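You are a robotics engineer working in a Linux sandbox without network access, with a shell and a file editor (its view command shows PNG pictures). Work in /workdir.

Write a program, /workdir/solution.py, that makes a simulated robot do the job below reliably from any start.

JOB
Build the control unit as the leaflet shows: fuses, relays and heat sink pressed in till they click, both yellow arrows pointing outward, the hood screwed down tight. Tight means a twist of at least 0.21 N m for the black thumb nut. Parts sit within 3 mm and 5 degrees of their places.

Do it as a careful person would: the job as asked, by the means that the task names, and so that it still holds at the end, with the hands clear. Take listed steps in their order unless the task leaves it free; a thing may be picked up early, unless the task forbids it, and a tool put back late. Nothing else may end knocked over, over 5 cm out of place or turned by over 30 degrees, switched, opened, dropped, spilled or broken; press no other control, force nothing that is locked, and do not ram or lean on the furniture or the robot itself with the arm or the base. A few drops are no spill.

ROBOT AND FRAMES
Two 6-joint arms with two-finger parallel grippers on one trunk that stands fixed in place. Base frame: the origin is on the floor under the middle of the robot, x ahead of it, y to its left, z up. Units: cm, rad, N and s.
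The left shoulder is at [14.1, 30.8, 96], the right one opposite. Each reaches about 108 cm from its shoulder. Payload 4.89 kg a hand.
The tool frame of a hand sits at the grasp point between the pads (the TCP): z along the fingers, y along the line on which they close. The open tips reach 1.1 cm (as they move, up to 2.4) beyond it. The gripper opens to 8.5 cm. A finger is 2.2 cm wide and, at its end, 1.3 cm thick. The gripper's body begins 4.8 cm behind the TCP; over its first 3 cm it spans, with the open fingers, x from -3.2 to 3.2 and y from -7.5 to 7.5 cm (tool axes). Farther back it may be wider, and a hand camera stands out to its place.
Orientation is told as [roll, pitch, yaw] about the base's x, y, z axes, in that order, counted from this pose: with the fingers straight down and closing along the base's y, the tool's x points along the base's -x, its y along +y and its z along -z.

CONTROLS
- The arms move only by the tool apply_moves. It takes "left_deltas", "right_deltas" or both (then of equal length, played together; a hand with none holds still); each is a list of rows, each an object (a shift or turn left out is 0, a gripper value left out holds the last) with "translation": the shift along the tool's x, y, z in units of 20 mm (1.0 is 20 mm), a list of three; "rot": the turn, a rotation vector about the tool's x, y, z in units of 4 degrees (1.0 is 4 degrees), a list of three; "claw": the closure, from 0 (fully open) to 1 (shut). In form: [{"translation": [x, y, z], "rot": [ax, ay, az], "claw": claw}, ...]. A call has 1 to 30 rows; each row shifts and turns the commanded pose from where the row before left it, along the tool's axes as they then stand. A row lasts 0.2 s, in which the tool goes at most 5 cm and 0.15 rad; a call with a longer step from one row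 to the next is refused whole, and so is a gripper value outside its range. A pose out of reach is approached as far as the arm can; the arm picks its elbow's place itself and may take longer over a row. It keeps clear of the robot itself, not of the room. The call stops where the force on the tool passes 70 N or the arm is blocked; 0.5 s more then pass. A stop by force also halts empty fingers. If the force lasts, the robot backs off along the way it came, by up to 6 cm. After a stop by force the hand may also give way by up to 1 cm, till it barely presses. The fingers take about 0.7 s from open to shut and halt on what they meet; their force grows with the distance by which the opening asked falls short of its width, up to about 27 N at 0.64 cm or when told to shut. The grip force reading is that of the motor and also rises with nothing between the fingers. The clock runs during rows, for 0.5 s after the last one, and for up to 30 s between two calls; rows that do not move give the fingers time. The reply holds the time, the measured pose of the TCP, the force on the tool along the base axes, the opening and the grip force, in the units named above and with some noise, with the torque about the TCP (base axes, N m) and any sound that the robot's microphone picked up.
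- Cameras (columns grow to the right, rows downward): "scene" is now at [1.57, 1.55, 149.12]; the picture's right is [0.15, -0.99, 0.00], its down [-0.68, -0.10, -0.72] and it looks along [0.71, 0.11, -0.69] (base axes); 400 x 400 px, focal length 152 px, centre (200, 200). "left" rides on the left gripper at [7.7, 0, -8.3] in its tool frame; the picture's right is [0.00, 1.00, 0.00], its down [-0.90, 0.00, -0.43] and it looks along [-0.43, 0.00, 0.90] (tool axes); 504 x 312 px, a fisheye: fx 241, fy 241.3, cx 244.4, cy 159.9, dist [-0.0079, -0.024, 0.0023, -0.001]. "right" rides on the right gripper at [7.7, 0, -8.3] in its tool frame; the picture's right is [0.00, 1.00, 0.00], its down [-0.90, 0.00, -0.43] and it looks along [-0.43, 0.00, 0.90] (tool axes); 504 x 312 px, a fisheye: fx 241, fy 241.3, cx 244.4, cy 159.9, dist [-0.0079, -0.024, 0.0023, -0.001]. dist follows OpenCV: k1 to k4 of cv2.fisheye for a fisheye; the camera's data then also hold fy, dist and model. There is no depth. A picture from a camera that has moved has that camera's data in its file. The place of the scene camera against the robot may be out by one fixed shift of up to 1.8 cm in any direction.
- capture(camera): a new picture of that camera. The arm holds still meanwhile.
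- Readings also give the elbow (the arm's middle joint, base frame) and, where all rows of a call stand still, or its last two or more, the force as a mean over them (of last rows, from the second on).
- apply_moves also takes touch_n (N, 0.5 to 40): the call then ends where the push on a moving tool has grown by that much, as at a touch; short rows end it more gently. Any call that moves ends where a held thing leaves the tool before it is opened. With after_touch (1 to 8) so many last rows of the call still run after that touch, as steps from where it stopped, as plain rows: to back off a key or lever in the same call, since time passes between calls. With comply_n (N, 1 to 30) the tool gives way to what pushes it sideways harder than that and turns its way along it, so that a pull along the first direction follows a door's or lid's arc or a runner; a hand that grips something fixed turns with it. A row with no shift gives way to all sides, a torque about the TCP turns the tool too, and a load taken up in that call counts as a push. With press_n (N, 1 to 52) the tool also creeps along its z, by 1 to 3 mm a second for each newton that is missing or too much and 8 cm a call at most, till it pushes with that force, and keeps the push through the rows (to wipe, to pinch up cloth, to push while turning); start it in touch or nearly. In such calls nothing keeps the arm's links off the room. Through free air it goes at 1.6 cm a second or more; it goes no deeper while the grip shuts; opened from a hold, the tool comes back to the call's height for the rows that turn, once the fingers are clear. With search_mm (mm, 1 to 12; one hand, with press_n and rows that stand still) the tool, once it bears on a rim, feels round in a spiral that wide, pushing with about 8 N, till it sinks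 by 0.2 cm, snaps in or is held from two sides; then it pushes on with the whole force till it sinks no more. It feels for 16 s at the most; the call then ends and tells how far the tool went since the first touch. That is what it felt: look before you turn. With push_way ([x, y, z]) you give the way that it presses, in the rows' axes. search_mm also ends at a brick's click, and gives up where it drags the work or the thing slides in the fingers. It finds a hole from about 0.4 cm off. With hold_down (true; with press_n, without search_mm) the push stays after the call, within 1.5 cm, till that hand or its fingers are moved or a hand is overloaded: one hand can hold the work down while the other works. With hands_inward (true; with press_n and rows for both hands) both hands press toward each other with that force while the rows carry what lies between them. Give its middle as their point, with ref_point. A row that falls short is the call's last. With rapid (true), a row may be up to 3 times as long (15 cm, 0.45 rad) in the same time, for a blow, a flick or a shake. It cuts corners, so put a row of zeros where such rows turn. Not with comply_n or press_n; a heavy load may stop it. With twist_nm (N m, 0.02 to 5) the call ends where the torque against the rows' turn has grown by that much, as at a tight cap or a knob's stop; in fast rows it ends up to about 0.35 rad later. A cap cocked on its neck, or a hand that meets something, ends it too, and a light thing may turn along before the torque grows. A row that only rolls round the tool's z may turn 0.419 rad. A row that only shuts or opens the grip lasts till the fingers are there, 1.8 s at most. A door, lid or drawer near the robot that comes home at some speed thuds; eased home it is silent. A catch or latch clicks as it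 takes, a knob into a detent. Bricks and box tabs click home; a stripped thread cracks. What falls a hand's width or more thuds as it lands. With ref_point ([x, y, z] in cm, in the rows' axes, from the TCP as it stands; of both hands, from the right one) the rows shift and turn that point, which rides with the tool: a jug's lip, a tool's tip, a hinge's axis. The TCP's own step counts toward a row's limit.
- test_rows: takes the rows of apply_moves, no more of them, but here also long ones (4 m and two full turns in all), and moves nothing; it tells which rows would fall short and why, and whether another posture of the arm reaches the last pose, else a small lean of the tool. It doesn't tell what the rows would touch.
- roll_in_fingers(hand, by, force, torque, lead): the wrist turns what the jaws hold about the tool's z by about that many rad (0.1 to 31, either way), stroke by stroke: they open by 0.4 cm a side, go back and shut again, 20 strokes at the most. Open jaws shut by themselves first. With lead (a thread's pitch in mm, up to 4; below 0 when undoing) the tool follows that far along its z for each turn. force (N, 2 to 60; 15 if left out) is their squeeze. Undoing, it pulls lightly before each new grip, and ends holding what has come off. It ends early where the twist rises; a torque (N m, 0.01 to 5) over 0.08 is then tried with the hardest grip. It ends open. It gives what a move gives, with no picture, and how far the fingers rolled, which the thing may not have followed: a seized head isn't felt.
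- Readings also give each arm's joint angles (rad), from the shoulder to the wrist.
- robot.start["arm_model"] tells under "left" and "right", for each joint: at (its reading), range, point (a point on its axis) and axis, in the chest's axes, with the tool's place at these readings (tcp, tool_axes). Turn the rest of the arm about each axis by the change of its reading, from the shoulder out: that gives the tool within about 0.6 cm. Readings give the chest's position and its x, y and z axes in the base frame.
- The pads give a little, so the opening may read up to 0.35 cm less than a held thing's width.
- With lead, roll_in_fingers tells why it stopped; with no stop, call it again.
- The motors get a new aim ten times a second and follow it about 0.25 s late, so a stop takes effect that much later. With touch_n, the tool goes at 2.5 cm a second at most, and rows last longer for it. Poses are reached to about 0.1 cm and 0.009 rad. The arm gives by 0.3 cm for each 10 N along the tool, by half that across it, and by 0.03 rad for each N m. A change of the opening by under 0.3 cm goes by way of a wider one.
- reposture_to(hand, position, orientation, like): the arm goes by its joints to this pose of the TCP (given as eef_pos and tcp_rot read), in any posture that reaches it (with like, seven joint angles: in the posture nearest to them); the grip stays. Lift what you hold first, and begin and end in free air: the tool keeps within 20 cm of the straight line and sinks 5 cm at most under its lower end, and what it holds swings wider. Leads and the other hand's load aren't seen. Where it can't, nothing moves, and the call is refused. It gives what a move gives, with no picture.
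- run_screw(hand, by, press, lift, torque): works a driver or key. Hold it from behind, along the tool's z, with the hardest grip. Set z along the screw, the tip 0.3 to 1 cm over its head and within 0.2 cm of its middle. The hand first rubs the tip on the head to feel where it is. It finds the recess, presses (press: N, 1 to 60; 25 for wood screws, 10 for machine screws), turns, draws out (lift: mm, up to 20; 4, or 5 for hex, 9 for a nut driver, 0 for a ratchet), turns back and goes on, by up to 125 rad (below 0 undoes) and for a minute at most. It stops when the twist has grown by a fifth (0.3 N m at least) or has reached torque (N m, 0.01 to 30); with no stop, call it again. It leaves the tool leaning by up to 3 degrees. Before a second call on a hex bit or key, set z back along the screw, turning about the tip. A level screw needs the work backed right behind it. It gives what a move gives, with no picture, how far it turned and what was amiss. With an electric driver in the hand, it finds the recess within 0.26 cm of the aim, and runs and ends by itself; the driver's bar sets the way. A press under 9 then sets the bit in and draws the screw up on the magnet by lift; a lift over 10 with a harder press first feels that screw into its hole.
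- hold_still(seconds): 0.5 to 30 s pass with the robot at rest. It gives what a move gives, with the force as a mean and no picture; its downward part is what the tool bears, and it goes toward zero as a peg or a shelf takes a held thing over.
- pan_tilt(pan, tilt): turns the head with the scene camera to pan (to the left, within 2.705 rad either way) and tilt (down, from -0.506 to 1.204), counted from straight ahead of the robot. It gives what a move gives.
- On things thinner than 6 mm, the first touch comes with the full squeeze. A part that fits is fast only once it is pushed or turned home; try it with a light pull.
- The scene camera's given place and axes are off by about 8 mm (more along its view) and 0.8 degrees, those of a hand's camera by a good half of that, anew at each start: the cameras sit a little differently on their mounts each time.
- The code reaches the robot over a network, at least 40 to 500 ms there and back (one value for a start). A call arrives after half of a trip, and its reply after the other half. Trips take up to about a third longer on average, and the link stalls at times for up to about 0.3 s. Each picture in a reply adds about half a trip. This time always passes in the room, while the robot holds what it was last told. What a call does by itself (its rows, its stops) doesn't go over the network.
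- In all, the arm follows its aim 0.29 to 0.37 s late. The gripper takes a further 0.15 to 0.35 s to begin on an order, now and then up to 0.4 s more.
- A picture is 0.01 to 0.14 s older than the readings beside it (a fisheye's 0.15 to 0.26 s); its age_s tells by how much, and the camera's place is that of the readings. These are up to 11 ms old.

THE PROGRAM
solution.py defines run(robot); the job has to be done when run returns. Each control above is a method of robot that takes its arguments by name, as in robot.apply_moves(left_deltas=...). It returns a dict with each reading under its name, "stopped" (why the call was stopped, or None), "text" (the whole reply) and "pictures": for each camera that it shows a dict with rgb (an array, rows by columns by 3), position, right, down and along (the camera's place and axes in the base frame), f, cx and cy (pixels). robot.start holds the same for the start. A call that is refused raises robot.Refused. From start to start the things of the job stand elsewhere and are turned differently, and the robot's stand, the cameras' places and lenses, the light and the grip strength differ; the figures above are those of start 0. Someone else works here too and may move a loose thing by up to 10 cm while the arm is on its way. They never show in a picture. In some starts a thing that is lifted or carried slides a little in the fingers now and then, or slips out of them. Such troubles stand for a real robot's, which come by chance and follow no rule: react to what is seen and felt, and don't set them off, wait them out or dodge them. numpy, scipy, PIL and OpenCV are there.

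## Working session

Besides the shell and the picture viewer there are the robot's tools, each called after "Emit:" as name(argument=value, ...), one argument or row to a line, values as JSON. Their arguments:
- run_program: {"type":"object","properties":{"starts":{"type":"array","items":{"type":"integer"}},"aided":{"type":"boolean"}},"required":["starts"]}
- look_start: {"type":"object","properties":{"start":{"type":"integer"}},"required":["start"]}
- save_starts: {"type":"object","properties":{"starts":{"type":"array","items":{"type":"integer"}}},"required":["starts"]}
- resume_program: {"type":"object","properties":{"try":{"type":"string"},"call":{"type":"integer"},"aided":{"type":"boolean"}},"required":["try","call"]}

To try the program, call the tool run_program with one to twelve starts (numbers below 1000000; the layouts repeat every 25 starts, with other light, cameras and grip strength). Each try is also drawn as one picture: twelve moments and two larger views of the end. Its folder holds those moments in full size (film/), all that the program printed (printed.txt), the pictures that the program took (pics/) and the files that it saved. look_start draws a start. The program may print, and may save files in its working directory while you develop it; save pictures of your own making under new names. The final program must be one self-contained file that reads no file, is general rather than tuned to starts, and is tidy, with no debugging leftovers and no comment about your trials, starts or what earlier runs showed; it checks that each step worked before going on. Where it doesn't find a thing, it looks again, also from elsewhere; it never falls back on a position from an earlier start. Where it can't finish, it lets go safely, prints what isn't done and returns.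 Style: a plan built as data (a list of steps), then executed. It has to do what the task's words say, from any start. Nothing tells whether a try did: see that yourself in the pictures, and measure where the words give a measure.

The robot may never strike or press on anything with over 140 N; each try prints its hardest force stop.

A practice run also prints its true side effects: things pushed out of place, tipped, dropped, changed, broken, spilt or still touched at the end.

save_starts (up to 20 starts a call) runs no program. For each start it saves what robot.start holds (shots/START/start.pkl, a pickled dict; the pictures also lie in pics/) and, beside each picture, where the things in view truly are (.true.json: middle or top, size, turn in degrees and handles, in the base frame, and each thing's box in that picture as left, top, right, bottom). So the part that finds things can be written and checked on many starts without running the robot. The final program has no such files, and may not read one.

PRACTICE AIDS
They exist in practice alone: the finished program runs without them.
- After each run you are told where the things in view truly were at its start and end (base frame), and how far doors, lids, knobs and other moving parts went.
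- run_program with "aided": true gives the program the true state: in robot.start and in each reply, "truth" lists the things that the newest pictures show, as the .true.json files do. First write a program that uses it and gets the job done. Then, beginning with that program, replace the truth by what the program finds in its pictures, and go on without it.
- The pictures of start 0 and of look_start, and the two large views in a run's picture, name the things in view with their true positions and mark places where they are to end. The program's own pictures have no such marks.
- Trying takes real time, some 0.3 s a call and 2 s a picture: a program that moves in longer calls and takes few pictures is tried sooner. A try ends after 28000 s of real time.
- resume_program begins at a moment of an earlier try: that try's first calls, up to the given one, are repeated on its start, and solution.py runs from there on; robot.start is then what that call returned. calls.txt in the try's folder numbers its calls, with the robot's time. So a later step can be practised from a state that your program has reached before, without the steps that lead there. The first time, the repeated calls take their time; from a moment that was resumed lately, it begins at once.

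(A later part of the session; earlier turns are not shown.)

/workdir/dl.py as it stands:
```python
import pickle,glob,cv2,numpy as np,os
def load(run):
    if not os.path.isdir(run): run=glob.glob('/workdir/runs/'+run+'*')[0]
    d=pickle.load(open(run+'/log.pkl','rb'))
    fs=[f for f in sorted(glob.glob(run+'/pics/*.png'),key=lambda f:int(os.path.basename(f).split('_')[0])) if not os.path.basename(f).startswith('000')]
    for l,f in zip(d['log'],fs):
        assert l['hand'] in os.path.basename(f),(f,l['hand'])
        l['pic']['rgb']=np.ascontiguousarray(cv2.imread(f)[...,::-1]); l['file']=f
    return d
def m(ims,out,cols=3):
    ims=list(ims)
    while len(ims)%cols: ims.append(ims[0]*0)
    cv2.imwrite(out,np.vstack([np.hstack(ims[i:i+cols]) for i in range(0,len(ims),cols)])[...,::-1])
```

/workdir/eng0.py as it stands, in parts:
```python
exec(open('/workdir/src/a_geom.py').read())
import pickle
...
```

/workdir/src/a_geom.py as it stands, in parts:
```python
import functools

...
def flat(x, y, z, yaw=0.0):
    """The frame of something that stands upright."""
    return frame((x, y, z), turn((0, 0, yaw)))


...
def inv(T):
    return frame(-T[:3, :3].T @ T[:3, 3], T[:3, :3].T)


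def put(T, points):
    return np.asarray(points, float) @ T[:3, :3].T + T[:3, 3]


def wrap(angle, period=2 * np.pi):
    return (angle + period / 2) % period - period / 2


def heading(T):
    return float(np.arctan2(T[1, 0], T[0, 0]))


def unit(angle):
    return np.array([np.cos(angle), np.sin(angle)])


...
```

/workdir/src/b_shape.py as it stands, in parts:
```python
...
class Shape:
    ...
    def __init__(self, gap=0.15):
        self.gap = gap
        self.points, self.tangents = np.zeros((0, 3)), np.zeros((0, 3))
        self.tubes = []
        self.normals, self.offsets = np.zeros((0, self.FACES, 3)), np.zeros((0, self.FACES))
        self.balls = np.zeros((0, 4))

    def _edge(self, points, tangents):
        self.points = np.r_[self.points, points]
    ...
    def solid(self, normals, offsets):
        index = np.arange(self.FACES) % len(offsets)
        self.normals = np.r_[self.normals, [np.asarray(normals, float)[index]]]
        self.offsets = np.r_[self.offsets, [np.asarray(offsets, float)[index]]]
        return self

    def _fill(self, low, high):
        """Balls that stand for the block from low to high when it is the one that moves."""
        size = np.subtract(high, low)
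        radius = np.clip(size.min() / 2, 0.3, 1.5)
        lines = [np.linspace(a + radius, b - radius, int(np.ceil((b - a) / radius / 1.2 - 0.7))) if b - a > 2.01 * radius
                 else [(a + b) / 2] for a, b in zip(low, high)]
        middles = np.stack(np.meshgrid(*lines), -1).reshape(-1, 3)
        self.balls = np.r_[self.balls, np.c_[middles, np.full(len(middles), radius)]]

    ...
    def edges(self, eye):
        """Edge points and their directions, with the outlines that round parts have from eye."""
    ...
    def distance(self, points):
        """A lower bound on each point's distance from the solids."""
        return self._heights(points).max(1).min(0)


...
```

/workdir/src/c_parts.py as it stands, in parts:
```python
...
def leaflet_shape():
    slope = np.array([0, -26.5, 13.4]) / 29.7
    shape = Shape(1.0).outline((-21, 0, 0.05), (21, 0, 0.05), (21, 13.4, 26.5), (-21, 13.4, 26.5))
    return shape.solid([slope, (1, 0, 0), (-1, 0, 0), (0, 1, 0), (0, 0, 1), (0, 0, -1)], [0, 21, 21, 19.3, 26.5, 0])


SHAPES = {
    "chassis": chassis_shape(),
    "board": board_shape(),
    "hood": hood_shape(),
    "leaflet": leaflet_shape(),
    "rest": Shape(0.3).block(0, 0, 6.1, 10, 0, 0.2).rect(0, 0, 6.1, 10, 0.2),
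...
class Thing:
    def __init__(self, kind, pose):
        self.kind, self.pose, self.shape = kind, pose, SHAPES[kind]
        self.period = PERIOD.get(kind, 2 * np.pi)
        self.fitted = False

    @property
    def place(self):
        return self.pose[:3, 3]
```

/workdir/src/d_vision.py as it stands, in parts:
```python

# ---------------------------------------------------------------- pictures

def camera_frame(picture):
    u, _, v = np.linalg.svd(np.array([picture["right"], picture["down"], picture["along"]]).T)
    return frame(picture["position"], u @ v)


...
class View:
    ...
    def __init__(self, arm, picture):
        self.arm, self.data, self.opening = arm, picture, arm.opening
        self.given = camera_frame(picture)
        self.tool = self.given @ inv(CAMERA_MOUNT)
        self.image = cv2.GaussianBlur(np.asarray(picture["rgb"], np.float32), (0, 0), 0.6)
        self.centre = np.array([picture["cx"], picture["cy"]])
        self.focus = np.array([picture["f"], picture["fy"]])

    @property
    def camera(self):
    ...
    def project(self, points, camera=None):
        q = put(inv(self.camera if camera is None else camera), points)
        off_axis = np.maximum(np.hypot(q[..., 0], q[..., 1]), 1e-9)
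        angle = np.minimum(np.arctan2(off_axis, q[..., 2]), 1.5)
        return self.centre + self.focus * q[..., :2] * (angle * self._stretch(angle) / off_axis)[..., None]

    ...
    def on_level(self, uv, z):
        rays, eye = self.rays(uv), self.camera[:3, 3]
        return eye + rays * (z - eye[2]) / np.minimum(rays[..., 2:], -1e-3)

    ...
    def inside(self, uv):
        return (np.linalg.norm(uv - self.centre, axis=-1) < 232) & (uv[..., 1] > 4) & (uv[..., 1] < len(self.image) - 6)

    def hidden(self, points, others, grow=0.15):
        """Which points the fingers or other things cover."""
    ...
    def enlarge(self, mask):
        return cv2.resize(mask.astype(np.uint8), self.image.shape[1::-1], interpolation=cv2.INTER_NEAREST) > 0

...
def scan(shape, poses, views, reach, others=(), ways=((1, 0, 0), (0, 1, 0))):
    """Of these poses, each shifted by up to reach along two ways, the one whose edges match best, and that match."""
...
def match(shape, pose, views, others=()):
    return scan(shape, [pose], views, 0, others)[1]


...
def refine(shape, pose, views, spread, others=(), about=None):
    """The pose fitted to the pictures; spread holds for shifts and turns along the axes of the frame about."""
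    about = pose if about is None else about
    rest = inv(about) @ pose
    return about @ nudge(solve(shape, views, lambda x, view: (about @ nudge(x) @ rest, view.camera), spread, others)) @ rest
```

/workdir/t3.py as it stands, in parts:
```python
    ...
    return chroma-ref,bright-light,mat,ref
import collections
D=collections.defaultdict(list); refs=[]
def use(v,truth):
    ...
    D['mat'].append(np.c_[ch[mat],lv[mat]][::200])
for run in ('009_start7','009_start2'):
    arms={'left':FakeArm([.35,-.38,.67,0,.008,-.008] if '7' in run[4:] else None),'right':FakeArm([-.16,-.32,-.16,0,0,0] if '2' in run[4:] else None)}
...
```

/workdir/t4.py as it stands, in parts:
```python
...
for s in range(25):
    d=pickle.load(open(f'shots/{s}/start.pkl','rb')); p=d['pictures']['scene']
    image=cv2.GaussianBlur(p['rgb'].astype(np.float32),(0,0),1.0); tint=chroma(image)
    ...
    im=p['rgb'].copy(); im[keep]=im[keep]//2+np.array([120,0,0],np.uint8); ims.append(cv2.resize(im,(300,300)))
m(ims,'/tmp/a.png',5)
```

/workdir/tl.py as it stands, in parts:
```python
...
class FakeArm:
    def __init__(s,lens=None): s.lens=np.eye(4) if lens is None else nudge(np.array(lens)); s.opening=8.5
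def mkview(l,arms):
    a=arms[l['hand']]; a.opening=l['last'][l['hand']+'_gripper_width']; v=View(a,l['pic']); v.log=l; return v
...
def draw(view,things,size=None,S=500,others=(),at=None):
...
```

```bash
cd /workdir && cat > src/f_scene.py <<'E'


# ---------------------------------------------------------------- what lies where

BENCH_HEIGHT = 74.0          # a first guess; the calibration measures it
FUSE_ON_REST = 1.26

# kind: (colour, least and greatest patch in cm2, height of the patch's middle, least edge match), large things first
SIGNS = {
    "chassis": ("grey", 120, 420, 0.6, 0.33),
    "hood": ("smoke", 110, 520, 4.0, 0.28),
    "board": ("green", 50, 200, 0.2, 0.33),
    "rest": ("grey", 30, 90, 0.2, 0.33),
    "inlet": ("blue", 4, 30, 1.9, 0.35),
    "relay": ("orange", 2.5, 17, 1.4, 0.35),
    "fan": ("black", 4, 40, 2.7, 0.35),
    "nut": ("black", 2.5, 12, 1.3, 0.38),
    "fuse": ("white", 1.0, 5.5, 0.9, 0.28),
    "sink": ("metal", 2.5, 18, 1.8, 0.2),
    "spacer": ("white", 0.25, 3.2, 1.0, 0.25),
}


def tint_of(image):
    """How much greener than red, and than blue, each pixel is (logarithms)."""
    logs = np.log(image + 8)
    return logs[..., 1:2] - logs[..., [0, 2]]


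def patches(mask, close=3):
    closed = cv2.morphologyEx(mask.astype(np.uint8), cv2.MORPH_CLOSE, np.ones((close, close)))
    count, labels, stats, middles = cv2.connectedComponentsWithStats(closed)
    return [(stats[i, cv2.CC_STAT_AREA], middles[i], labels, i) for i in range(1, count) if stats[i, cv2.CC_STAT_AREA] > 3]


def rectangle_of(points, z):
    """The frame (x along it, y away from the robot) and the size of the least rectangle round these points."""
    middle, size, angle = cv2.minAreaRect(points[:, :2].astype(np.float32))
    yaw = np.radians(angle) + (np.pi / 2 if size[0] < size[1] else 0)
    return flat(*middle, z, yaw if unit(yaw + np.pi / 2) @ middle > 0 else yaw + np.pi), np.sort(size)[::-1]


def find_bench(picture):
    """The green mat as the scene camera shows it, or None."""
    image = cv2.GaussianBlur(np.asarray(picture["rgb"], np.float32), (0, 0), 1.0)
    rows, columns = np.indices(image.shape[:2])
    camera = camera_frame(picture)
    rays = np.dstack([columns - picture["cx"], rows - picture["cy"], np.full(rows.shape, picture["f"])]) @ camera[:3, :3].T
    ground = camera[:2, 3] + rays[..., :2] * (BENCH_HEIGHT - camera[2, 3]) / np.minimum(rays[..., 2:], -0.1)
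    near = (np.linalg.norm(ground, axis=2) < 160) & (image[..., 1] > 50)
    tint = tint_of(image)
    tint -= np.median(tint[near], 0)
    green = near & (tint @ (1, 0.7) > 0.12) & (tint[..., 0] > 0.05) & (tint[..., 1] > -0.01)
    if green.sum() < 800:
        return None
    mat = near & (np.linalg.norm(tint - np.median(tint[green], 0), axis=2) < 0.075)
    pieces = patches(cv2.morphologyEx(mat.astype(np.uint8), cv2.MORPH_OPEN, np.ones((3, 3))), 1)
    largest = max([area for area, *_ in pieces], default=0)
    if largest < 500:
        return None
    return rectangle_of(ground[np.isin(pieces[0][2], [i for area, _, _, i in pieces if area > 0.08 * largest])], BENCH_HEIGHT)


def silhouette(view, thing, grow=0):
    points = thing.shape.edges(put(inv(thing.pose), view.camera[:3, 3]))[0]
    mask = np.zeros(view.image.shape[:2], np.uint8)
    cv2.fillConvexPoly(mask, cv2.convexHull(np.round(view.project(put(thing.pose, points))).astype(np.int32)), 1)
    return cv2.dilate(mask, np.ones((2 * grow + 1, 2 * grow + 1))) > 0


def turned(pose, angles):
    return [pose @ flat(0, 0, 0, angle) for angle in angles]


class Scene:
    """The bench and the things on it, as far as the pictures have shown them."""

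    def __init__(self, bench, size):
        self.bench, self.size = bench, size
        self.level = BENCH_HEIGHT
        self.things = []
        self.wall = bench @ flat(0, size[1] / 2 - 5, 0)

    def all(self, kind):
        return [thing for thing in self.things if thing.kind == kind]

    def loose(self, kind):
        return [thing for thing in self.all(kind) if not thing.fitted]

    def near(self, thing, distance=25):
        return [other for other in self.things if other is not thing and np.linalg.norm(other.place - thing.place) < distance]

    def inside_bench(self, points):
        """How far these points lie inside the mat's edges."""
        return (self.size / 2 - np.abs(put(inv(self.bench), points)[..., :2])).min(-1)

    def clearance(self, balls, ignore=()):
        """The least gap between these balls and the wall or any thing; the bench top is left to the caller."""
        middles, radii = balls[:, :3], balls[:, 3]
        gap = (-put(inv(self.wall), middles)[:, 1] - radii).min()
        for thing in self.things:
            if thing not in ignore:
                local = put(inv(thing.pose), middles)
                close = np.linalg.norm(np.maximum(np.abs(local) - thing.shape.extent, 0), axis=1) - radii < min(gap, 4)
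                if close.any():
                    gap = min(gap, (thing.shape.distance(local[close]) - radii[close]).min())
        return min(gap, 4)

    def colours(self, view):
        """Masks of the colours that matter, judged against the mat in the same picture."""
        if view.colours is None:
            grid = view.grid(3)
            ground = view.on_level(grid, self.level)
            clear = view.inside(grid) & (view.focus[0] / np.linalg.norm(ground - view.camera[:3, 3], axis=2) > 3.2)
            clear &= ~view.hidden(ground.reshape(-1, 3), (), 0.3).reshape(clear.shape)
            inward = self.inside_bench(ground)
            within, around = view.enlarge(clear & (inward > 0.5)), view.enlarge(clear & (inward > -3))
            tint, light = tint_of(view.image), np.log(view.image + 8).mean(2)
            greenness = tint @ (1, 0.7)
            mat = within & (greenness > 0.1) & (greenness < 0.5) & (view.image[..., 1] > 60)
            if mat.sum() < 500:
                view.colours = collections.defaultdict(lambda: np.zeros_like(mat))
                return view.colours
            usual = np.median(tint[mat & (greenness >= np.median(greenness[mat]))], 0)
            for _ in range(3):
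                mat = view.enlarge(clear & (inward > -8)) & (np.linalg.norm(tint - usual, axis=2) < 0.06) & (view.image[..., 1] > 50)
                usual = np.median(tint[mat], 0)
            red, blue = np.moveaxis(usual - tint, 2, 0)
            share = mat.astype(np.float32)
            light -= ((cv2.GaussianBlur(light * share, (0, 0), 10) + 1e-3 * np.median(light[mat]))
                      / (cv2.GaussianBlur(share, (0, 0), 10) + 1e-3))
            grey = (red > 0.075) & (red < 0.26) & (blue > -0.12) & (blue < 0.22)
            yellow = (red > 0.12) & (red < 0.42) & (blue < -0.3)
            view.colours = {
                "seen": around,
                "mat": mat & (np.abs(light) < 0.3),
                "grey": within & (grey | yellow),
                "metal": within & (red > -0.05) & (red < 0.26) & ((red > 0.05) | (light < -0.2)),
                "white": around & grey & (light > 0.07),
                "black": around & (light < -0.55) & (red > -0.07) & (np.abs(blue) < 0.3),
                "smoke": around & (np.abs(red) < 0.075) & (blue > 0.05) & (blue < 0.22),
                "green": around & (red < -0.1) & (blue < -0.02),
                "blue": around & (blue > 0.33),
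                "orange": around & (red > 0.4) & (blue < -0.25),
            }
        return view.colours

    def measure_bench(self, views):
        ground = [view.on_level(np.argwhere(cv2.erode(self.colours(view)["mat"].astype(np.uint8), np.ones((5, 5))))[::7, ::-1], self.level)
                  for view in views]
        ground = put(inv(self.bench), np.vstack(ground))
        if len(ground) > 1000:
            low, high = np.percentile(ground[:, :2], (0.02, 99.98), axis=0)
            self.bench, self.size = self.bench @ flat(*(low + high) / 2, 0), high - low + 1
        for view in views:
            view.colours = None

    def find_leaflet(self, views):
        """Takes the large white sheet's near edge for the foot of the leaflet."""
        ground = [view.on_level(np.argwhere(labels == i)[::3, ::-1], self.level) for view in views
                  for area, middle, labels, i in patches(self.colours(view)["white"], 5)
                  if area > 100 * view.scale(view.on_level(middle, self.level)) ** 2]
        ground = put(inv(self.bench), np.vstack(ground + [np.zeros((0, 3))]))
        ground = ground[ground[:, 1] > 0]
        if len(ground) > 300:
            foot = ground[ground[:, 1] < np.percentile(ground[:, 1], 0.5) + 6]
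            pose = self.bench @ flat(np.percentile(foot[:, 0], (2, 98)).mean(), np.percentile(foot[:, 1], 2), 0)
            pose = scan(SHAPES["leaflet"], turned(pose, np.arange(-0.16, 0.17, 0.02)), views, 3.5)[0]
            self.things.append(Thing("leaflet", refine(SHAPES["leaflet"], pose, views, (1, 1, 0, 0, 0, 0.05))))

    def track(self, thing, views, reach, swing=0.0, others=None):
        """The pose near the known one that fits these pictures best, and how well."""
        others = self.near(thing) if others is None else others
        step = 1.5 / (max(view.scale(thing.place) for view in views) * np.hypot(*thing.shape.extent[:2]))
        count = int(np.ceil(min(swing, thing.period / 2) / step))
        pose = scan(thing.shape, turned(thing.pose, np.arange(-count, count + 1) * step), views, reach, others)[0]
        pose = refine(thing.shape, pose, views, (0.3, 0.3, 0, 0, 0, 0.05 if thing.period else 0), others)
        return pose, match(thing.shape, pose, views, others)

    def share_in_view(self, thing, view, others):
        corners = put(thing.pose, thing.shape.points[::max(1, len(thing.shape.points) // 40)])
        return np.mean(view.inside(view.project(corners)) & ~view.hidden(corners, others))

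    def resting_height(self, kind, place):
        if kind != "fuse":
            return self.level
        on_rest = any((np.abs(put(inv(rest.pose), place)[:2]) < rest.shape.extent[:2]).all() for rest in self.all("rest"))
        return self.level + (FUSE_ON_REST if on_rest else 0.5)

    def review(self, thing, view, others):
        """Checks a known thing against a picture: moves it a little, or forgets it where the mat is bare."""
        scale = view.scale(thing.place)
        if scale < 4 or self.share_in_view(thing, view, others) < 0.75:
            return
        pose, quality = self.track(thing, [view], 0.5 if view.arm.calibrated and thing.detail > 7 else 1.3, 0.04, others)
        colours = self.colours(view)
        patch = silhouette(view, Thing(thing.kind, pose)) & colours["seen"]
        if quality > SIGNS[thing.kind][4] and (colours[SIGNS[thing.kind][0]] & patch).sum() > 0.15 * patch.sum():
            thing.evidence += quality
            if scale > min(thing.detail, 8):
                thing.pose, thing.detail = pose, scale
        elif scale > min(thing.detail, 8) or (colours["mat"] & patch).sum() > 0.85 * patch.sum():
            self.things.remove(thing)

    def discover(self, kind, view, larger):
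        colour, least, most, height, wanted = SIGNS[kind]
        free = self.colours(view)[colour].copy()
        for thing in larger + self.all(kind):
            if free.any() and (kind, thing.kind) != ("fuse", "rest"):
                free &= ~silhouette(view, thing, 3)
        for area, middle, labels, index in patches(free, 3 if least < 30 else 7):
            place = view.on_level(middle, self.level + height)
            scale = view.scale(place)
            if not least < area / scale ** 2 < most:
                continue
            thing = Thing(kind, flat(*place[:2], self.resting_height(kind, place)))
            if least >= 30:
                outline = rectangle_of(view.on_level(np.argwhere(labels == index)[:, ::-1], self.level + height), self.level)[0]
                starts = turned(outline, np.arange(0, thing.period, np.pi / (2 if kind == "rest" else 1)) + (np.pi / 2 if kind == "rest" else 0))
                tries = [self.track(Thing(kind, start), [view], 3.0, 0.25, larger) for start in starts]
                thing.pose, quality = max(tries, key=lambda result: result[1])
            else:
                thing.pose, quality = self.track(thing, [view], 0.4 + 0.3 * height, np.pi, larger)
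            patch = silhouette(view, thing, 1)
            inner = ((labels == index) & patch).sum()
            if quality > wanted and inner > 0.65 * area and inner > (0.2 if colour in ("white", "metal") else 0.35) * patch.sum():
                thing.evidence, thing.detail = quality, scale
                self.add(thing, larger)

    def add(self, thing, larger):
        """Enters a new thing, unless a better known one of the same or a larger kind stands there."""
        for other in self.things[:]:
            if {thing.kind, other.kind} != {"fuse", "rest"} and not other.fitted and (
                    other.covers(thing.place) or thing.covers(other.place)):
                if other in larger or other.kind == thing.kind:
                    return
                self.things.remove(other)
        self.things.append(thing)

    def notice(self, views):
        """Brings the list of things up to date with these pictures."""
        larger = [thing for thing in self.things if thing.fitted or thing.kind not in SIGNS]
        for kind in SIGNS:
            for view in views:
                for thing in self.loose(kind):
                    self.review(thing, view, larger)
                if kind not in ("chassis", "hood", "board", "rest") or not self.all(kind):
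                    self.discover(kind, view, larger)
            larger += self.loose(kind)
E
python3 - <<'E'
s=open('/workdir/src/b_shape.py').read()
s=s.replace('''        self.balls = np.zeros((0, 4))
''','''        self.balls = np.zeros((0, 4))
        self.extent = np.zeros(3)
''').replace('''        size = np.subtract(high, low)
''','''        size = np.subtract(high, low)
        self.extent = np.abs([self.extent, low, high]).max(0)
''')
open('/workdir/src/b_shape.py','w').write(s)
s=open('/workdir/src/c_parts.py').read()
s=s.replace('''    return shape.solid([slope''','''    shape.extent = np.array([21, 19.3, 26.5])
    return shape.solid([slope''')
s=s.replace('''        self.fitted = False
''','''        self.fitted = False
        self.evidence = 0.0           # the sum of its edge matches
        self.detail = 0.0             # pixels to the cm in the picture that its pose is from
''')
s+='''
    def covers(self, point):
        x, y, _ = put(inv(self.pose), point)
        return abs(x) < self.shape.extent[0] + 0.3 and (0 if self.kind == "leaflet" else -self.shape.extent[1] - 0.3) < y < self.shape.extent[1] + 0.3
'''
open('/workdir/src/c_parts.py','w').write(s)
s=open('/workdir/src/d_vision.py').read()
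s=s.replace('''        self.focus = np.array([picture["f"], picture["fy"]])
''','''        self.focus = np.array([picture["f"], picture["fy"]])
        self.colours = None
''')
open('/workdir/src/d_vision.py','w').write(s)
s=open('/workdir/src/a_geom.py').read()
s=s.replace('import functools','import collections\nimport functools')
open('/workdir/src/a_geom.py','w').write(s)
s=open('/workdir/tl.py').read()
s=s.replace('s.opening=8.5','s.opening=8.5; s.calibrated=lens is not None')
s+='''
def report(scene,truth):
    T=[t for t in map(truthing,truth) if t]; used=set(); out=[]
    for t in scene.things:
        c=[(np.linalg.norm(t.place[:2]-u.place[:2]),i) for i,u in enumerate(T) if u.kind==t.kind]
        d,i=min(c) if c else (99,0)
        if d<2.5:
            used.add(i); out.append('%s %.1f/%.0f e%.1f'%(t.kind,d,np.degrees(wrap(heading(t.pose)-heading(T[i].pose)+(np.pi if t.kind=='fan' else 0),t.period or 1e-9)),t.evidence))
        else: out.append('**FALSE %s %s e%.2f'%(t.kind,t.place.round(1),t.evidence))
    out+=['**MISSED %s %s'%(u.kind,u.place.round(1)) for i,u in enumerate(T) if i not in used]
    return '; '.join(out)
def alltruth(L):
    seen={}
    for l in L:
        for t in l['truth'] or []: seen[(t['name'],round(t['centre'][0]),round(t['centre'][1]))]=t
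    return list(seen.values())
'''
open('/workdir/tl.py','w').write(s)
E
cat > t5.py <<'E'
from tl import *
ims=[]
for run,s,sel in (('009_start7',7,(1,4,10,7)),('009_start2',2,(4,8,9,10,11))):
    L=load(run)['log']; arms={'left':FakeArm(),'right':FakeArm()}
    V=[mkview(L[i],arms) for i in sel]
    t0=time.time()
    sc=Scene(*find_bench(pickle.load(open(f'shots/{s}/start.pkl','rb'))['pictures']['scene']))
    sc.measure_bench(V); print(sc.bench[:3,3],sc.size,time.time()-t0)
    sc.find_leaflet(V); print(time.time()-t0)
    sc.notice(V); print(time.time()-t0)
    print(report(sc,alltruth(L[:12])))
    ims+=[draw(v,sc.things,230,640,at=(244,160))[100:540] for v in V[:3]]
m(ims,'/tmp/a.png',3)
E
python3 t5.py
```

```text
[90.816 20.647 74.   ] [118.554  60.536] 0.7697124481201172
1.5724890232086182
11.232125043869019
**FALSE leaflet [105.6  17.1  74. ] e0.00; chassis 0.8/-0 e1.1; hood 0.8/0 e1.1; board 0.8/1 e1.0; rest 0.6/-1 e1.1; inlet 0.8/-180 e1.0; relay 0.6/0 e0.5; relay 1.0/4 e0.4; fan 0.6/0 e1.0; nut 0.8/0 e1.6; nut 0.6/0 e1.7; fuse 0.8/1 e0.6; fuse 0.8/1 e0.6; spacer 1.3/-0 e0.6; spacer 0.7/-0 e0.4; **MISSED spacer [93.7  8.1 74. ]; **MISSED sink [91.3 52.4 74. ]; **MISSED spacer [99.7 41.5 74. ]
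[ 87.452 -23.907  74.   ] [117.449  66.636] 0.6874361038208008
2.1951940059661865
12.993991613388062
leaflet 0.5/-0 e0.0; chassis 0.3/-0 e1.7; hood 0.4/0 e0.6; board 0.2/-1 e0.6; rest 0.4/0 e1.9; inlet 0.3/0 e1.1; relay 0.4/0 e1.5; relay 0.3/1 e1.4; fan 0.5/-1 e1.6; nut 0.3/-0 e0.6; nut 0.3/0 e0.5; fuse 0.4/4 e0.6; fuse 0.2/-1 e0.3; sink 1.7/-7 e0.5; spacer 0.3/0 e0.7; spacer 0.3/0 e0.4; spacer 0.3/0 e0.5; **MISSED spacer [ 92.7 -59.3  74. ]
```

```bash
cd /workdir && ls && wc -l src/*.py && cat src/a_geom.py src/b_shape.py src/c_parts.py
```

```text
ba0.py
dev.py
dl.py
eng0.py
exp1.py
lib0.py
lib1.py
m1.py
m2.py
m3.py
m4.py
m5.py
mont.py
pics
runs
shots
solution.py
src
start0
t1.py
t2.py
t3.py
t4.py
t5.py
tab.py
tl.py
   70 src/a_geom.py
  143 src/b_shape.py
  120 src/c_parts.py
  170 src/d_vision.py
  101 src/e_arm.py
  249 src/f_scene.py
  853 total
import collections
import functools

import cv2
import numpy as np
from scipy.spatial.transform import Rotation

# ---------------------------------------------------------------- geometry

DOWN = np.diag([-1.0, 1.0, -1.0])        # the tool's axes with the fingers straight down


def turn(vector):
    """The rotation matrix of a rotation vector."""
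    return cv2.Rodrigues(np.asarray(vector, float))[0]


def frame(position=(0, 0, 0), rotation=None):
    T = np.eye(4)
    T[:3, 3] = position
    if rotation is not None:
        T[:3, :3] = rotation
    return T


def flat(x, y, z, yaw=0.0):
    """The frame of something that stands upright."""
    return frame((x, y, z), turn((0, 0, yaw)))


def nudge(six):
    return frame(six[:3], turn(six[3:6]))


def inv(T):
    return frame(-T[:3, :3].T @ T[:3, 3], T[:3, :3].T)


def put(T, points):
    return np.asarray(points, float) @ T[:3, :3].T + T[:3, 3]


def wrap(angle, period=2 * np.pi):
    return (angle + period / 2) % period - period / 2


def heading(T):
    return float(np.arctan2(T[1, 0], T[0, 0]))


def unit(angle):
    return np.array([np.cos(angle), np.sin(angle)])


def hand_axes(yaw, lean=(0.0, 0.0)):
    """Tool axes for a turn about the vertical and a lean of the fingers toward (x, y), in rad."""
    return turn((lean[1], -lean[0], 0)) @ turn((0, 0, yaw)) @ DOWN


def yaw_and_lean(R):
    along = R[:3, 2]
    level = np.hypot(along[0], along[1])
    lean = along[:2] * (np.arctan2(level, -along[2]) / level if level > 1e-9 else 1.0)
    return heading(turn((lean[1], -lean[0], 0)).T @ R[:3, :3] @ DOWN), lean


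def pose_error(T, goal):
    """Shift and rotation vector (base axes) that take T to goal."""
    return np.r_[goal[:3, 3] - T[:3, 3], Rotation.from_matrix(goal[:3, :3] @ T[:3, :3].T).as_rotvec()]



# ---------------------------------------------------------------- shapes

class Shape:
    """The edges that a thing shows in a picture, and the convex solids that it fills."""

    FACES = 10

    def __init__(self, gap=0.15):
        self.gap = gap
        self.points, self.tangents = np.zeros((0, 3)), np.zeros((0, 3))
        self.tubes = []
        self.normals, self.offsets = np.zeros((0, self.FACES, 3)), np.zeros((0, self.FACES))
        self.balls = np.zeros((0, 4))
        self.extent = np.zeros(3)

    def _edge(self, points, tangents):
        self.points = np.r_[self.points, points]
        self.tangents = np.r_[self.tangents, np.broadcast_to(tangents, points.shape)]
        return self

    def _spread(self, length):
        count = max(1, round(length / self.gap))
        trim = min(0.12, length / 4)
        return trim + (np.arange(count)[:, None] + 0.5) / count * (length - 2 * trim)

    def line(self, a, b):
        way = np.subtract(b, a, dtype=float)
        length = np.linalg.norm(way)
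        return self._edge(a + self._spread(length) * way / length, way / length)

    def outline(self, *corners):
        for a, b in zip(corners, corners[1:] + corners[:1]):
            self.line(a, b)
        return self

    def rect(self, x, y, size_x, size_y, z):
        return self.outline(*[(x + i * size_x / 2, y + j * size_y / 2, z) for i, j in CORNERS])

    def circle(self, middle, radius, axis=2):
        count = max(12, round(2 * np.pi * radius / self.gap))
        cos, sin = unit(np.arange(count)[:, None] * 2 * np.pi / count)
        u, v, _ = np.roll(np.eye(3), 2 - axis, axis=0)
        return self._edge(middle + radius * (cos * u + sin * v), cos * v - sin * u)

    def solid(self, normals, offsets):
        index = np.arange(self.FACES) % len(offsets)
        self.normals = np.r_[self.normals, [np.asarray(normals, float)[index]]]
        self.offsets = np.r_[self.offsets, [np.asarray(offsets, float)[index]]]
        return self

    def _fill(self, low, high):
        """Balls that stand for the block from low to high when it is the one that moves."""
        size = np.subtract(high, low)
        self.extent = np.abs([self.extent, low, high]).max(0)
        radius = np.clip(size.min() / 2, 0.3, 1.5)
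        lines = [np.linspace(a + radius, b - radius, int(np.ceil((b - a) / radius / 1.2 - 0.7))) if b - a > 2.01 * radius
                 else [(a + b) / 2] for a, b in zip(low, high)]
        middles = np.stack(np.meshgrid(*lines), -1).reshape(-1, 3)
        self.balls = np.r_[self.balls, np.c_[middles, np.full(len(middles), radius)]]

    def block(self, x, y, size_x, size_y, bottom, top):
        low, high = np.array([x - size_x / 2, y - size_y / 2, bottom]), np.array([x + size_x / 2, y + size_y / 2, top])
        self._fill(low, high)
        return self.solid(np.r_[np.eye(3), -np.eye(3)], np.r_[high, -low])

    def box(self, x, y, size_x, size_y, bottom, top):
        for i, j in CORNERS:
            self.line(*[(x + i * size_x / 2, y + j * size_y / 2, z) for z in (bottom, top)])
        return self.block(x, y, size_x, size_y, bottom, top).rect(x, y, size_x, size_y, top).rect(x, y, size_x, size_y, bottom)

    def rod(self, foot, radius, length, axis=2, rims=(0, 1)):
        foot = np.array(foot, float)
        u, v, w = np.roll(np.eye(3), 2 - axis, axis=0)
        cos, sin = unit(np.arange(8)[:, None] * np.pi / 4)
        normals = np.r_[cos * u + sin * v, [w, -w]]
        self._fill(foot - radius * (u + v), foot + radius * (u + v) + length * w)
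        self.solid(normals, normals @ foot + np.r_[[0.92 * radius] * 8, length, 0])
        self.tubes.append((foot + self._spread(length) * w, w, radius))
        for rim in rims:
            self.circle(foot + rim * length * w, radius, axis)
        return self

    def edges(self, eye):
        """Edge points and their directions, with the outlines that round parts have from eye."""
        points, tangents = [self.points], [self.tangents]
        for spine, axis, radius in self.tubes:
            way = eye - spine[0]
            way -= axis * (way @ axis)
            distance = max(np.linalg.norm(way), radius * 1.01)
            share = radius / distance
            for side in (-1, 1):
                points.append(spine + share * (share * way + side * np.sqrt(1 - share ** 2) * np.cross(axis, way)))
                tangents.append(np.broadcast_to(axis, spine.shape))
        return np.vstack(points), np.vstack(tangents)

    def _heights(self, points):
        return (self.normals.reshape(-1, 3) @ points.T).reshape(*self.offsets.shape, -1) - self.offsets[..., None]

    def hides(self, points, eye, grow=-0.01):
        """Which points lie behind a solid as seen from eye."""
        at_point, at_eye = self._heights(points) - grow, self._heights(eye[None]) - grow
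        with np.errstate(divide="ignore", invalid="ignore"):
            crossing = at_point / (at_point - at_eye)
        enter = np.where(at_point > 0, np.where(at_eye > 0, 2, crossing), 0).max(1)
        leave = np.where((at_eye > 0) & (at_point <= 0), crossing, 1).min(1)
        return (enter < leave).any(0)

    def distance(self, points):
        """A lower bound on each point's distance from the solids."""
        return self._heights(points).max(1).min(0)


CORNERS = ((-1, -1), (1, -1), (1, 1), (-1, 1))
FULL_OPENING = 8.5
CAMERA_MOUNT = frame((7.69, 0, -8.3), np.array([[0, 1, 0], [-0.9027, 0, -0.4303], [-0.4303, 0, 0.9027]]).T)


def fingertip(opening):
    """How far the fingertips reach beyond the TCP at this opening."""
    return np.sqrt(5.75 ** 2 - (opening / 2 - 0.57) ** 2) - 3.3


@functools.lru_cache(None)
def finger_shape(millimetres):
    """Pads, links and knuckles at an opening, in the tool frame."""
    opening = millimetres / 10
    tip, shape = fingertip(opening), Shape()
    for side in (-1, 1):
        shape.block(0, side * (opening / 2 + 0.5), 2.2, 1.0, tip - 4, tip)
        shape.block(0, side * (opening / 2 + 1.2), 1.8, 1.0, tip - 4, tip - 0.9)
        shape.block(0, side * (opening / 2 + 1.9), 3.9, 3.8, tip - 8, tip - 3.6)
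        shape.block(0, side * (opening / 4 + 4.0), 2.6, 2.8, -8, tip - 4.4)
    return shape.block(0, 0, 6.4, 7.6, -8, -4.8)


@functools.lru_cache(None)
def hand_balls(millimetres):
    """Balls (x, y, z, radius) that stand for the whole hand, in the tool frame."""
    wrist = [(0, 0, z, 4.2) for z in np.arange(-10, -29, -3.0)]
    camera = [(x, y, z, 2.4) for x, z in ((8.0, -9.5), (5.0, -11.5)) for y in (-1, 1)]
    return np.r_[finger_shape(millimetres).balls, wrist, camera]


# ---------------------------------------------------------------- the things of the job

PLATE_TOP, SPACER_HEIGHT, BOARD_TOP, HOOD_TOP = 0.63, 1.2, 0.16, 5.76
STUDS = [(6.0 * i, 4.0 * j) for i, j in CORNERS]
PILLARS = [(-8.8, -4.4), (8.8, 4.4)]
RELAY_SOCKETS = [(-4.9, 2.0), (-4.9, -2.0)]
FUSE_CLIPS = [(3.6, -0.5), (3.6, -3.0)]
SINK_SOCKET, FAN_POCKET, INLET_POCKET = (3.4, 2.9), (-9.8, 0.0), (9.6, 0.0)


def socket(shape, place, size_x, size_y, bottom, top, wall=0.3):
    x, y = place
    for side in (-1, 1):
        shape.block(x + side * (size_x - wall) / 2, y, wall, size_y, bottom, top)
        shape.block(x, y + side * (size_y - wall) / 2, size_x, wall, bottom, top)
    shape.rect(x, y, size_x, size_y, top).rect(x, y, size_x, size_y, bottom)
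    for z in (bottom, top):
        shape.rect(x, y, size_x - 2 * wall, size_y - 2 * wall, z)


def chassis_shape():
    shape = Shape(0.3).block(0, 0, 22.5, 12.5, 0, PLATE_TOP).rect(0, 0, 22.5, 12.52, PLATE_TOP)
    shape.rect(0, 0, 8.03, 1.42, PLATE_TOP).rect(0, -5.79, 8.0, 0.95, PLATE_TOP)
    for x, y in STUDS:
        shape.rod((x, y, PLATE_TOP), 0.19, 2.1, rims=())
    for x, y in PILLARS:
        shape.rod((x, y, PLATE_TOP), 0.49, 5.52).rod((x, y, 6.15), 0.29, 1.65, rims=(1,))
    socket(shape, FAN_POCKET, 2.17, 5.66, PLATE_TOP, 1.72)
    socket(shape, INLET_POCKET, 2.62, 5.66, PLATE_TOP, 1.56)
    return shape


def board_shape():
    shape = Shape(0.2).block(0, 0, 14, 10, 0, BOARD_TOP).rect(0, 0, 14, 10, BOARD_TOP)
    shape.block(-0.6, 0, 2.2, 2.8, BOARD_TOP, 2.72).rect(-0.6, 0, 2.2, 2.8, 2.72)
    for x in (-1.26, 0.06):
        shape.line((x, -1.3, 2.72), (x, 1.3, 2.72))
    for x, y in STUDS:
        shape.circle((x, y, BOARD_TOP), 0.47)
    for place in RELAY_SOCKETS:
        socket(shape, place, 3.5, 2.8, BOARD_TOP, 0.73)
    socket(shape, SINK_SOCKET, 3.68, 2.86, BOARD_TOP, 0.62)
    for x, y in FUSE_CLIPS:
        for side in (-1, 1):
            shape.block(x + side * 1.45, y, 0.6, 1.7, BOARD_TOP, 1.04)
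    return shape


def fuse_shape():
    shape = Shape(0.12).rod((-1.9, 0, 0), 0.5, 3.8, axis=0)
    return shape.circle((-1, 0, 0), 0.51, axis=0).circle((1, 0, 0), 0.51, axis=0)


def sink_shape():
    shape = Shape(0.2).block(0, 0, 3.0, 2.2, 0, 2.45)
    for x in np.linspace(-1.41, 1.41, 8):
        shape.rect(x, 0, 0.18, 2.2, 2.45)
    for i, j in CORNERS:
        shape.line((i * 1.5, j * 1.1, 0), (i * 1.5, j * 1.1, 2.45))
    return shape


def arrowed_box(size_x, size_y, height, tail, point):
    return Shape().box(0, 0, size_x, size_y, 0, height).outline((tail, -0.71, height), (point, 0, height), (tail, 0.71, height))


def hood_shape():
    shape = Shape(0.3).block(0, 0, 22.55, 12.5, 0, HOOD_TOP).rect(0, 0, 22.55, 12.5, HOOD_TOP)
    for i, j in CORNERS:
        shape.line((i * 11.27, j * 6.25, 0), (i * 11.27, j * 6.25, HOOD_TOP))
    for side, (x, y) in zip((-1, 1), PILLARS):
        shape.line((-11.27, side * 6.25, 0), (11.27, side * 6.25, 0))
        shape.circle((x, y, HOOD_TOP), 0.77).circle((x, y, HOOD_TOP), 0.37)
        shape.rod((side * 4.5, 0, HOOD_TOP), 0.56, 1.7, rims=()).block(side * 4.2, 0, 1.7, 1.1, 7.5, 9.1)
    return shape.rod((-3.3, 0, 8.57), 0.56, 6.6, axis=0, rims=())


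def leaflet_shape():
    slope = np.array([0, -26.5, 13.4]) / 29.7
    shape = Shape(1.0).outline((-21, 0, 0.05), (21, 0, 0.05), (21, 13.4, 26.5), (-21, 13.4, 26.5))
    shape.extent = np.array([21, 19.3, 26.5])
    return shape.solid([slope, (1, 0, 0), (-1, 0, 0), (0, 1, 0), (0, 0, 1), (0, 0, -1)], [0, 21, 21, 19.3, 26.5, 0])


SHAPES = {
    "chassis": chassis_shape(),
    "board": board_shape(),
    "hood": hood_shape(),
    "leaflet": leaflet_shape(),
    "rest": Shape(0.3).block(0, 0, 6.1, 10, 0, 0.2).rect(0, 0, 6.1, 10, 0.2),
    "fuse": fuse_shape(),
    "sink": sink_shape(),
    "relay": Shape().box(0, 0, 2.77, 2.08, 0, 2.44),
    "inlet": arrowed_box(1.96, 4.92, 3.21, -0.3, 0.77),
    "fan": arrowed_box(1.47, 4.95, 4.96, -0.42, 0.64),
    "spacer": Shape(0.1).rod((0, 0, 0), 0.59, SPACER_HEIGHT).circle((0, 0, SPACER_HEIGHT), 0.24),
    "nut": Shape().rod((0, 0, 0.7), 1.37, 1.17).rod((0, 0, 0), 0.76, 0.7, rims=(0,)).circle((0, 0, 1.87), 0.31),
}

# The smallest turn about the vertical after which a thing looks the same; 0 for round ones.
PERIOD = {"hood": np.pi, "rest": np.pi, "fuse": np.pi, "sink": np.pi, "relay": np.pi, "spacer": 0.0, "nut": 0.0}


class Thing:
    def __init__(self, kind, pose):
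        self.kind, self.pose, self.shape = kind, pose, SHAPES[kind]
        self.period = PERIOD.get(kind, 2 * np.pi)
        self.fitted = False
        self.evidence = 0.0           # the sum of its edge matches
        self.detail = 0.0             # pixels to the cm in the picture that its pose is from

    @property
    def place(self):
        return self.pose[:3, 3]

    def covers(self, point):
        x, y, _ = put(inv(self.pose), point)
        return abs(x) < self.shape.extent[0] + 0.3 and (0 if self.kind == "leaflet" else -self.shape.extent[1] - 0.3) < y < self.shape.extent[1] + 0.3
```

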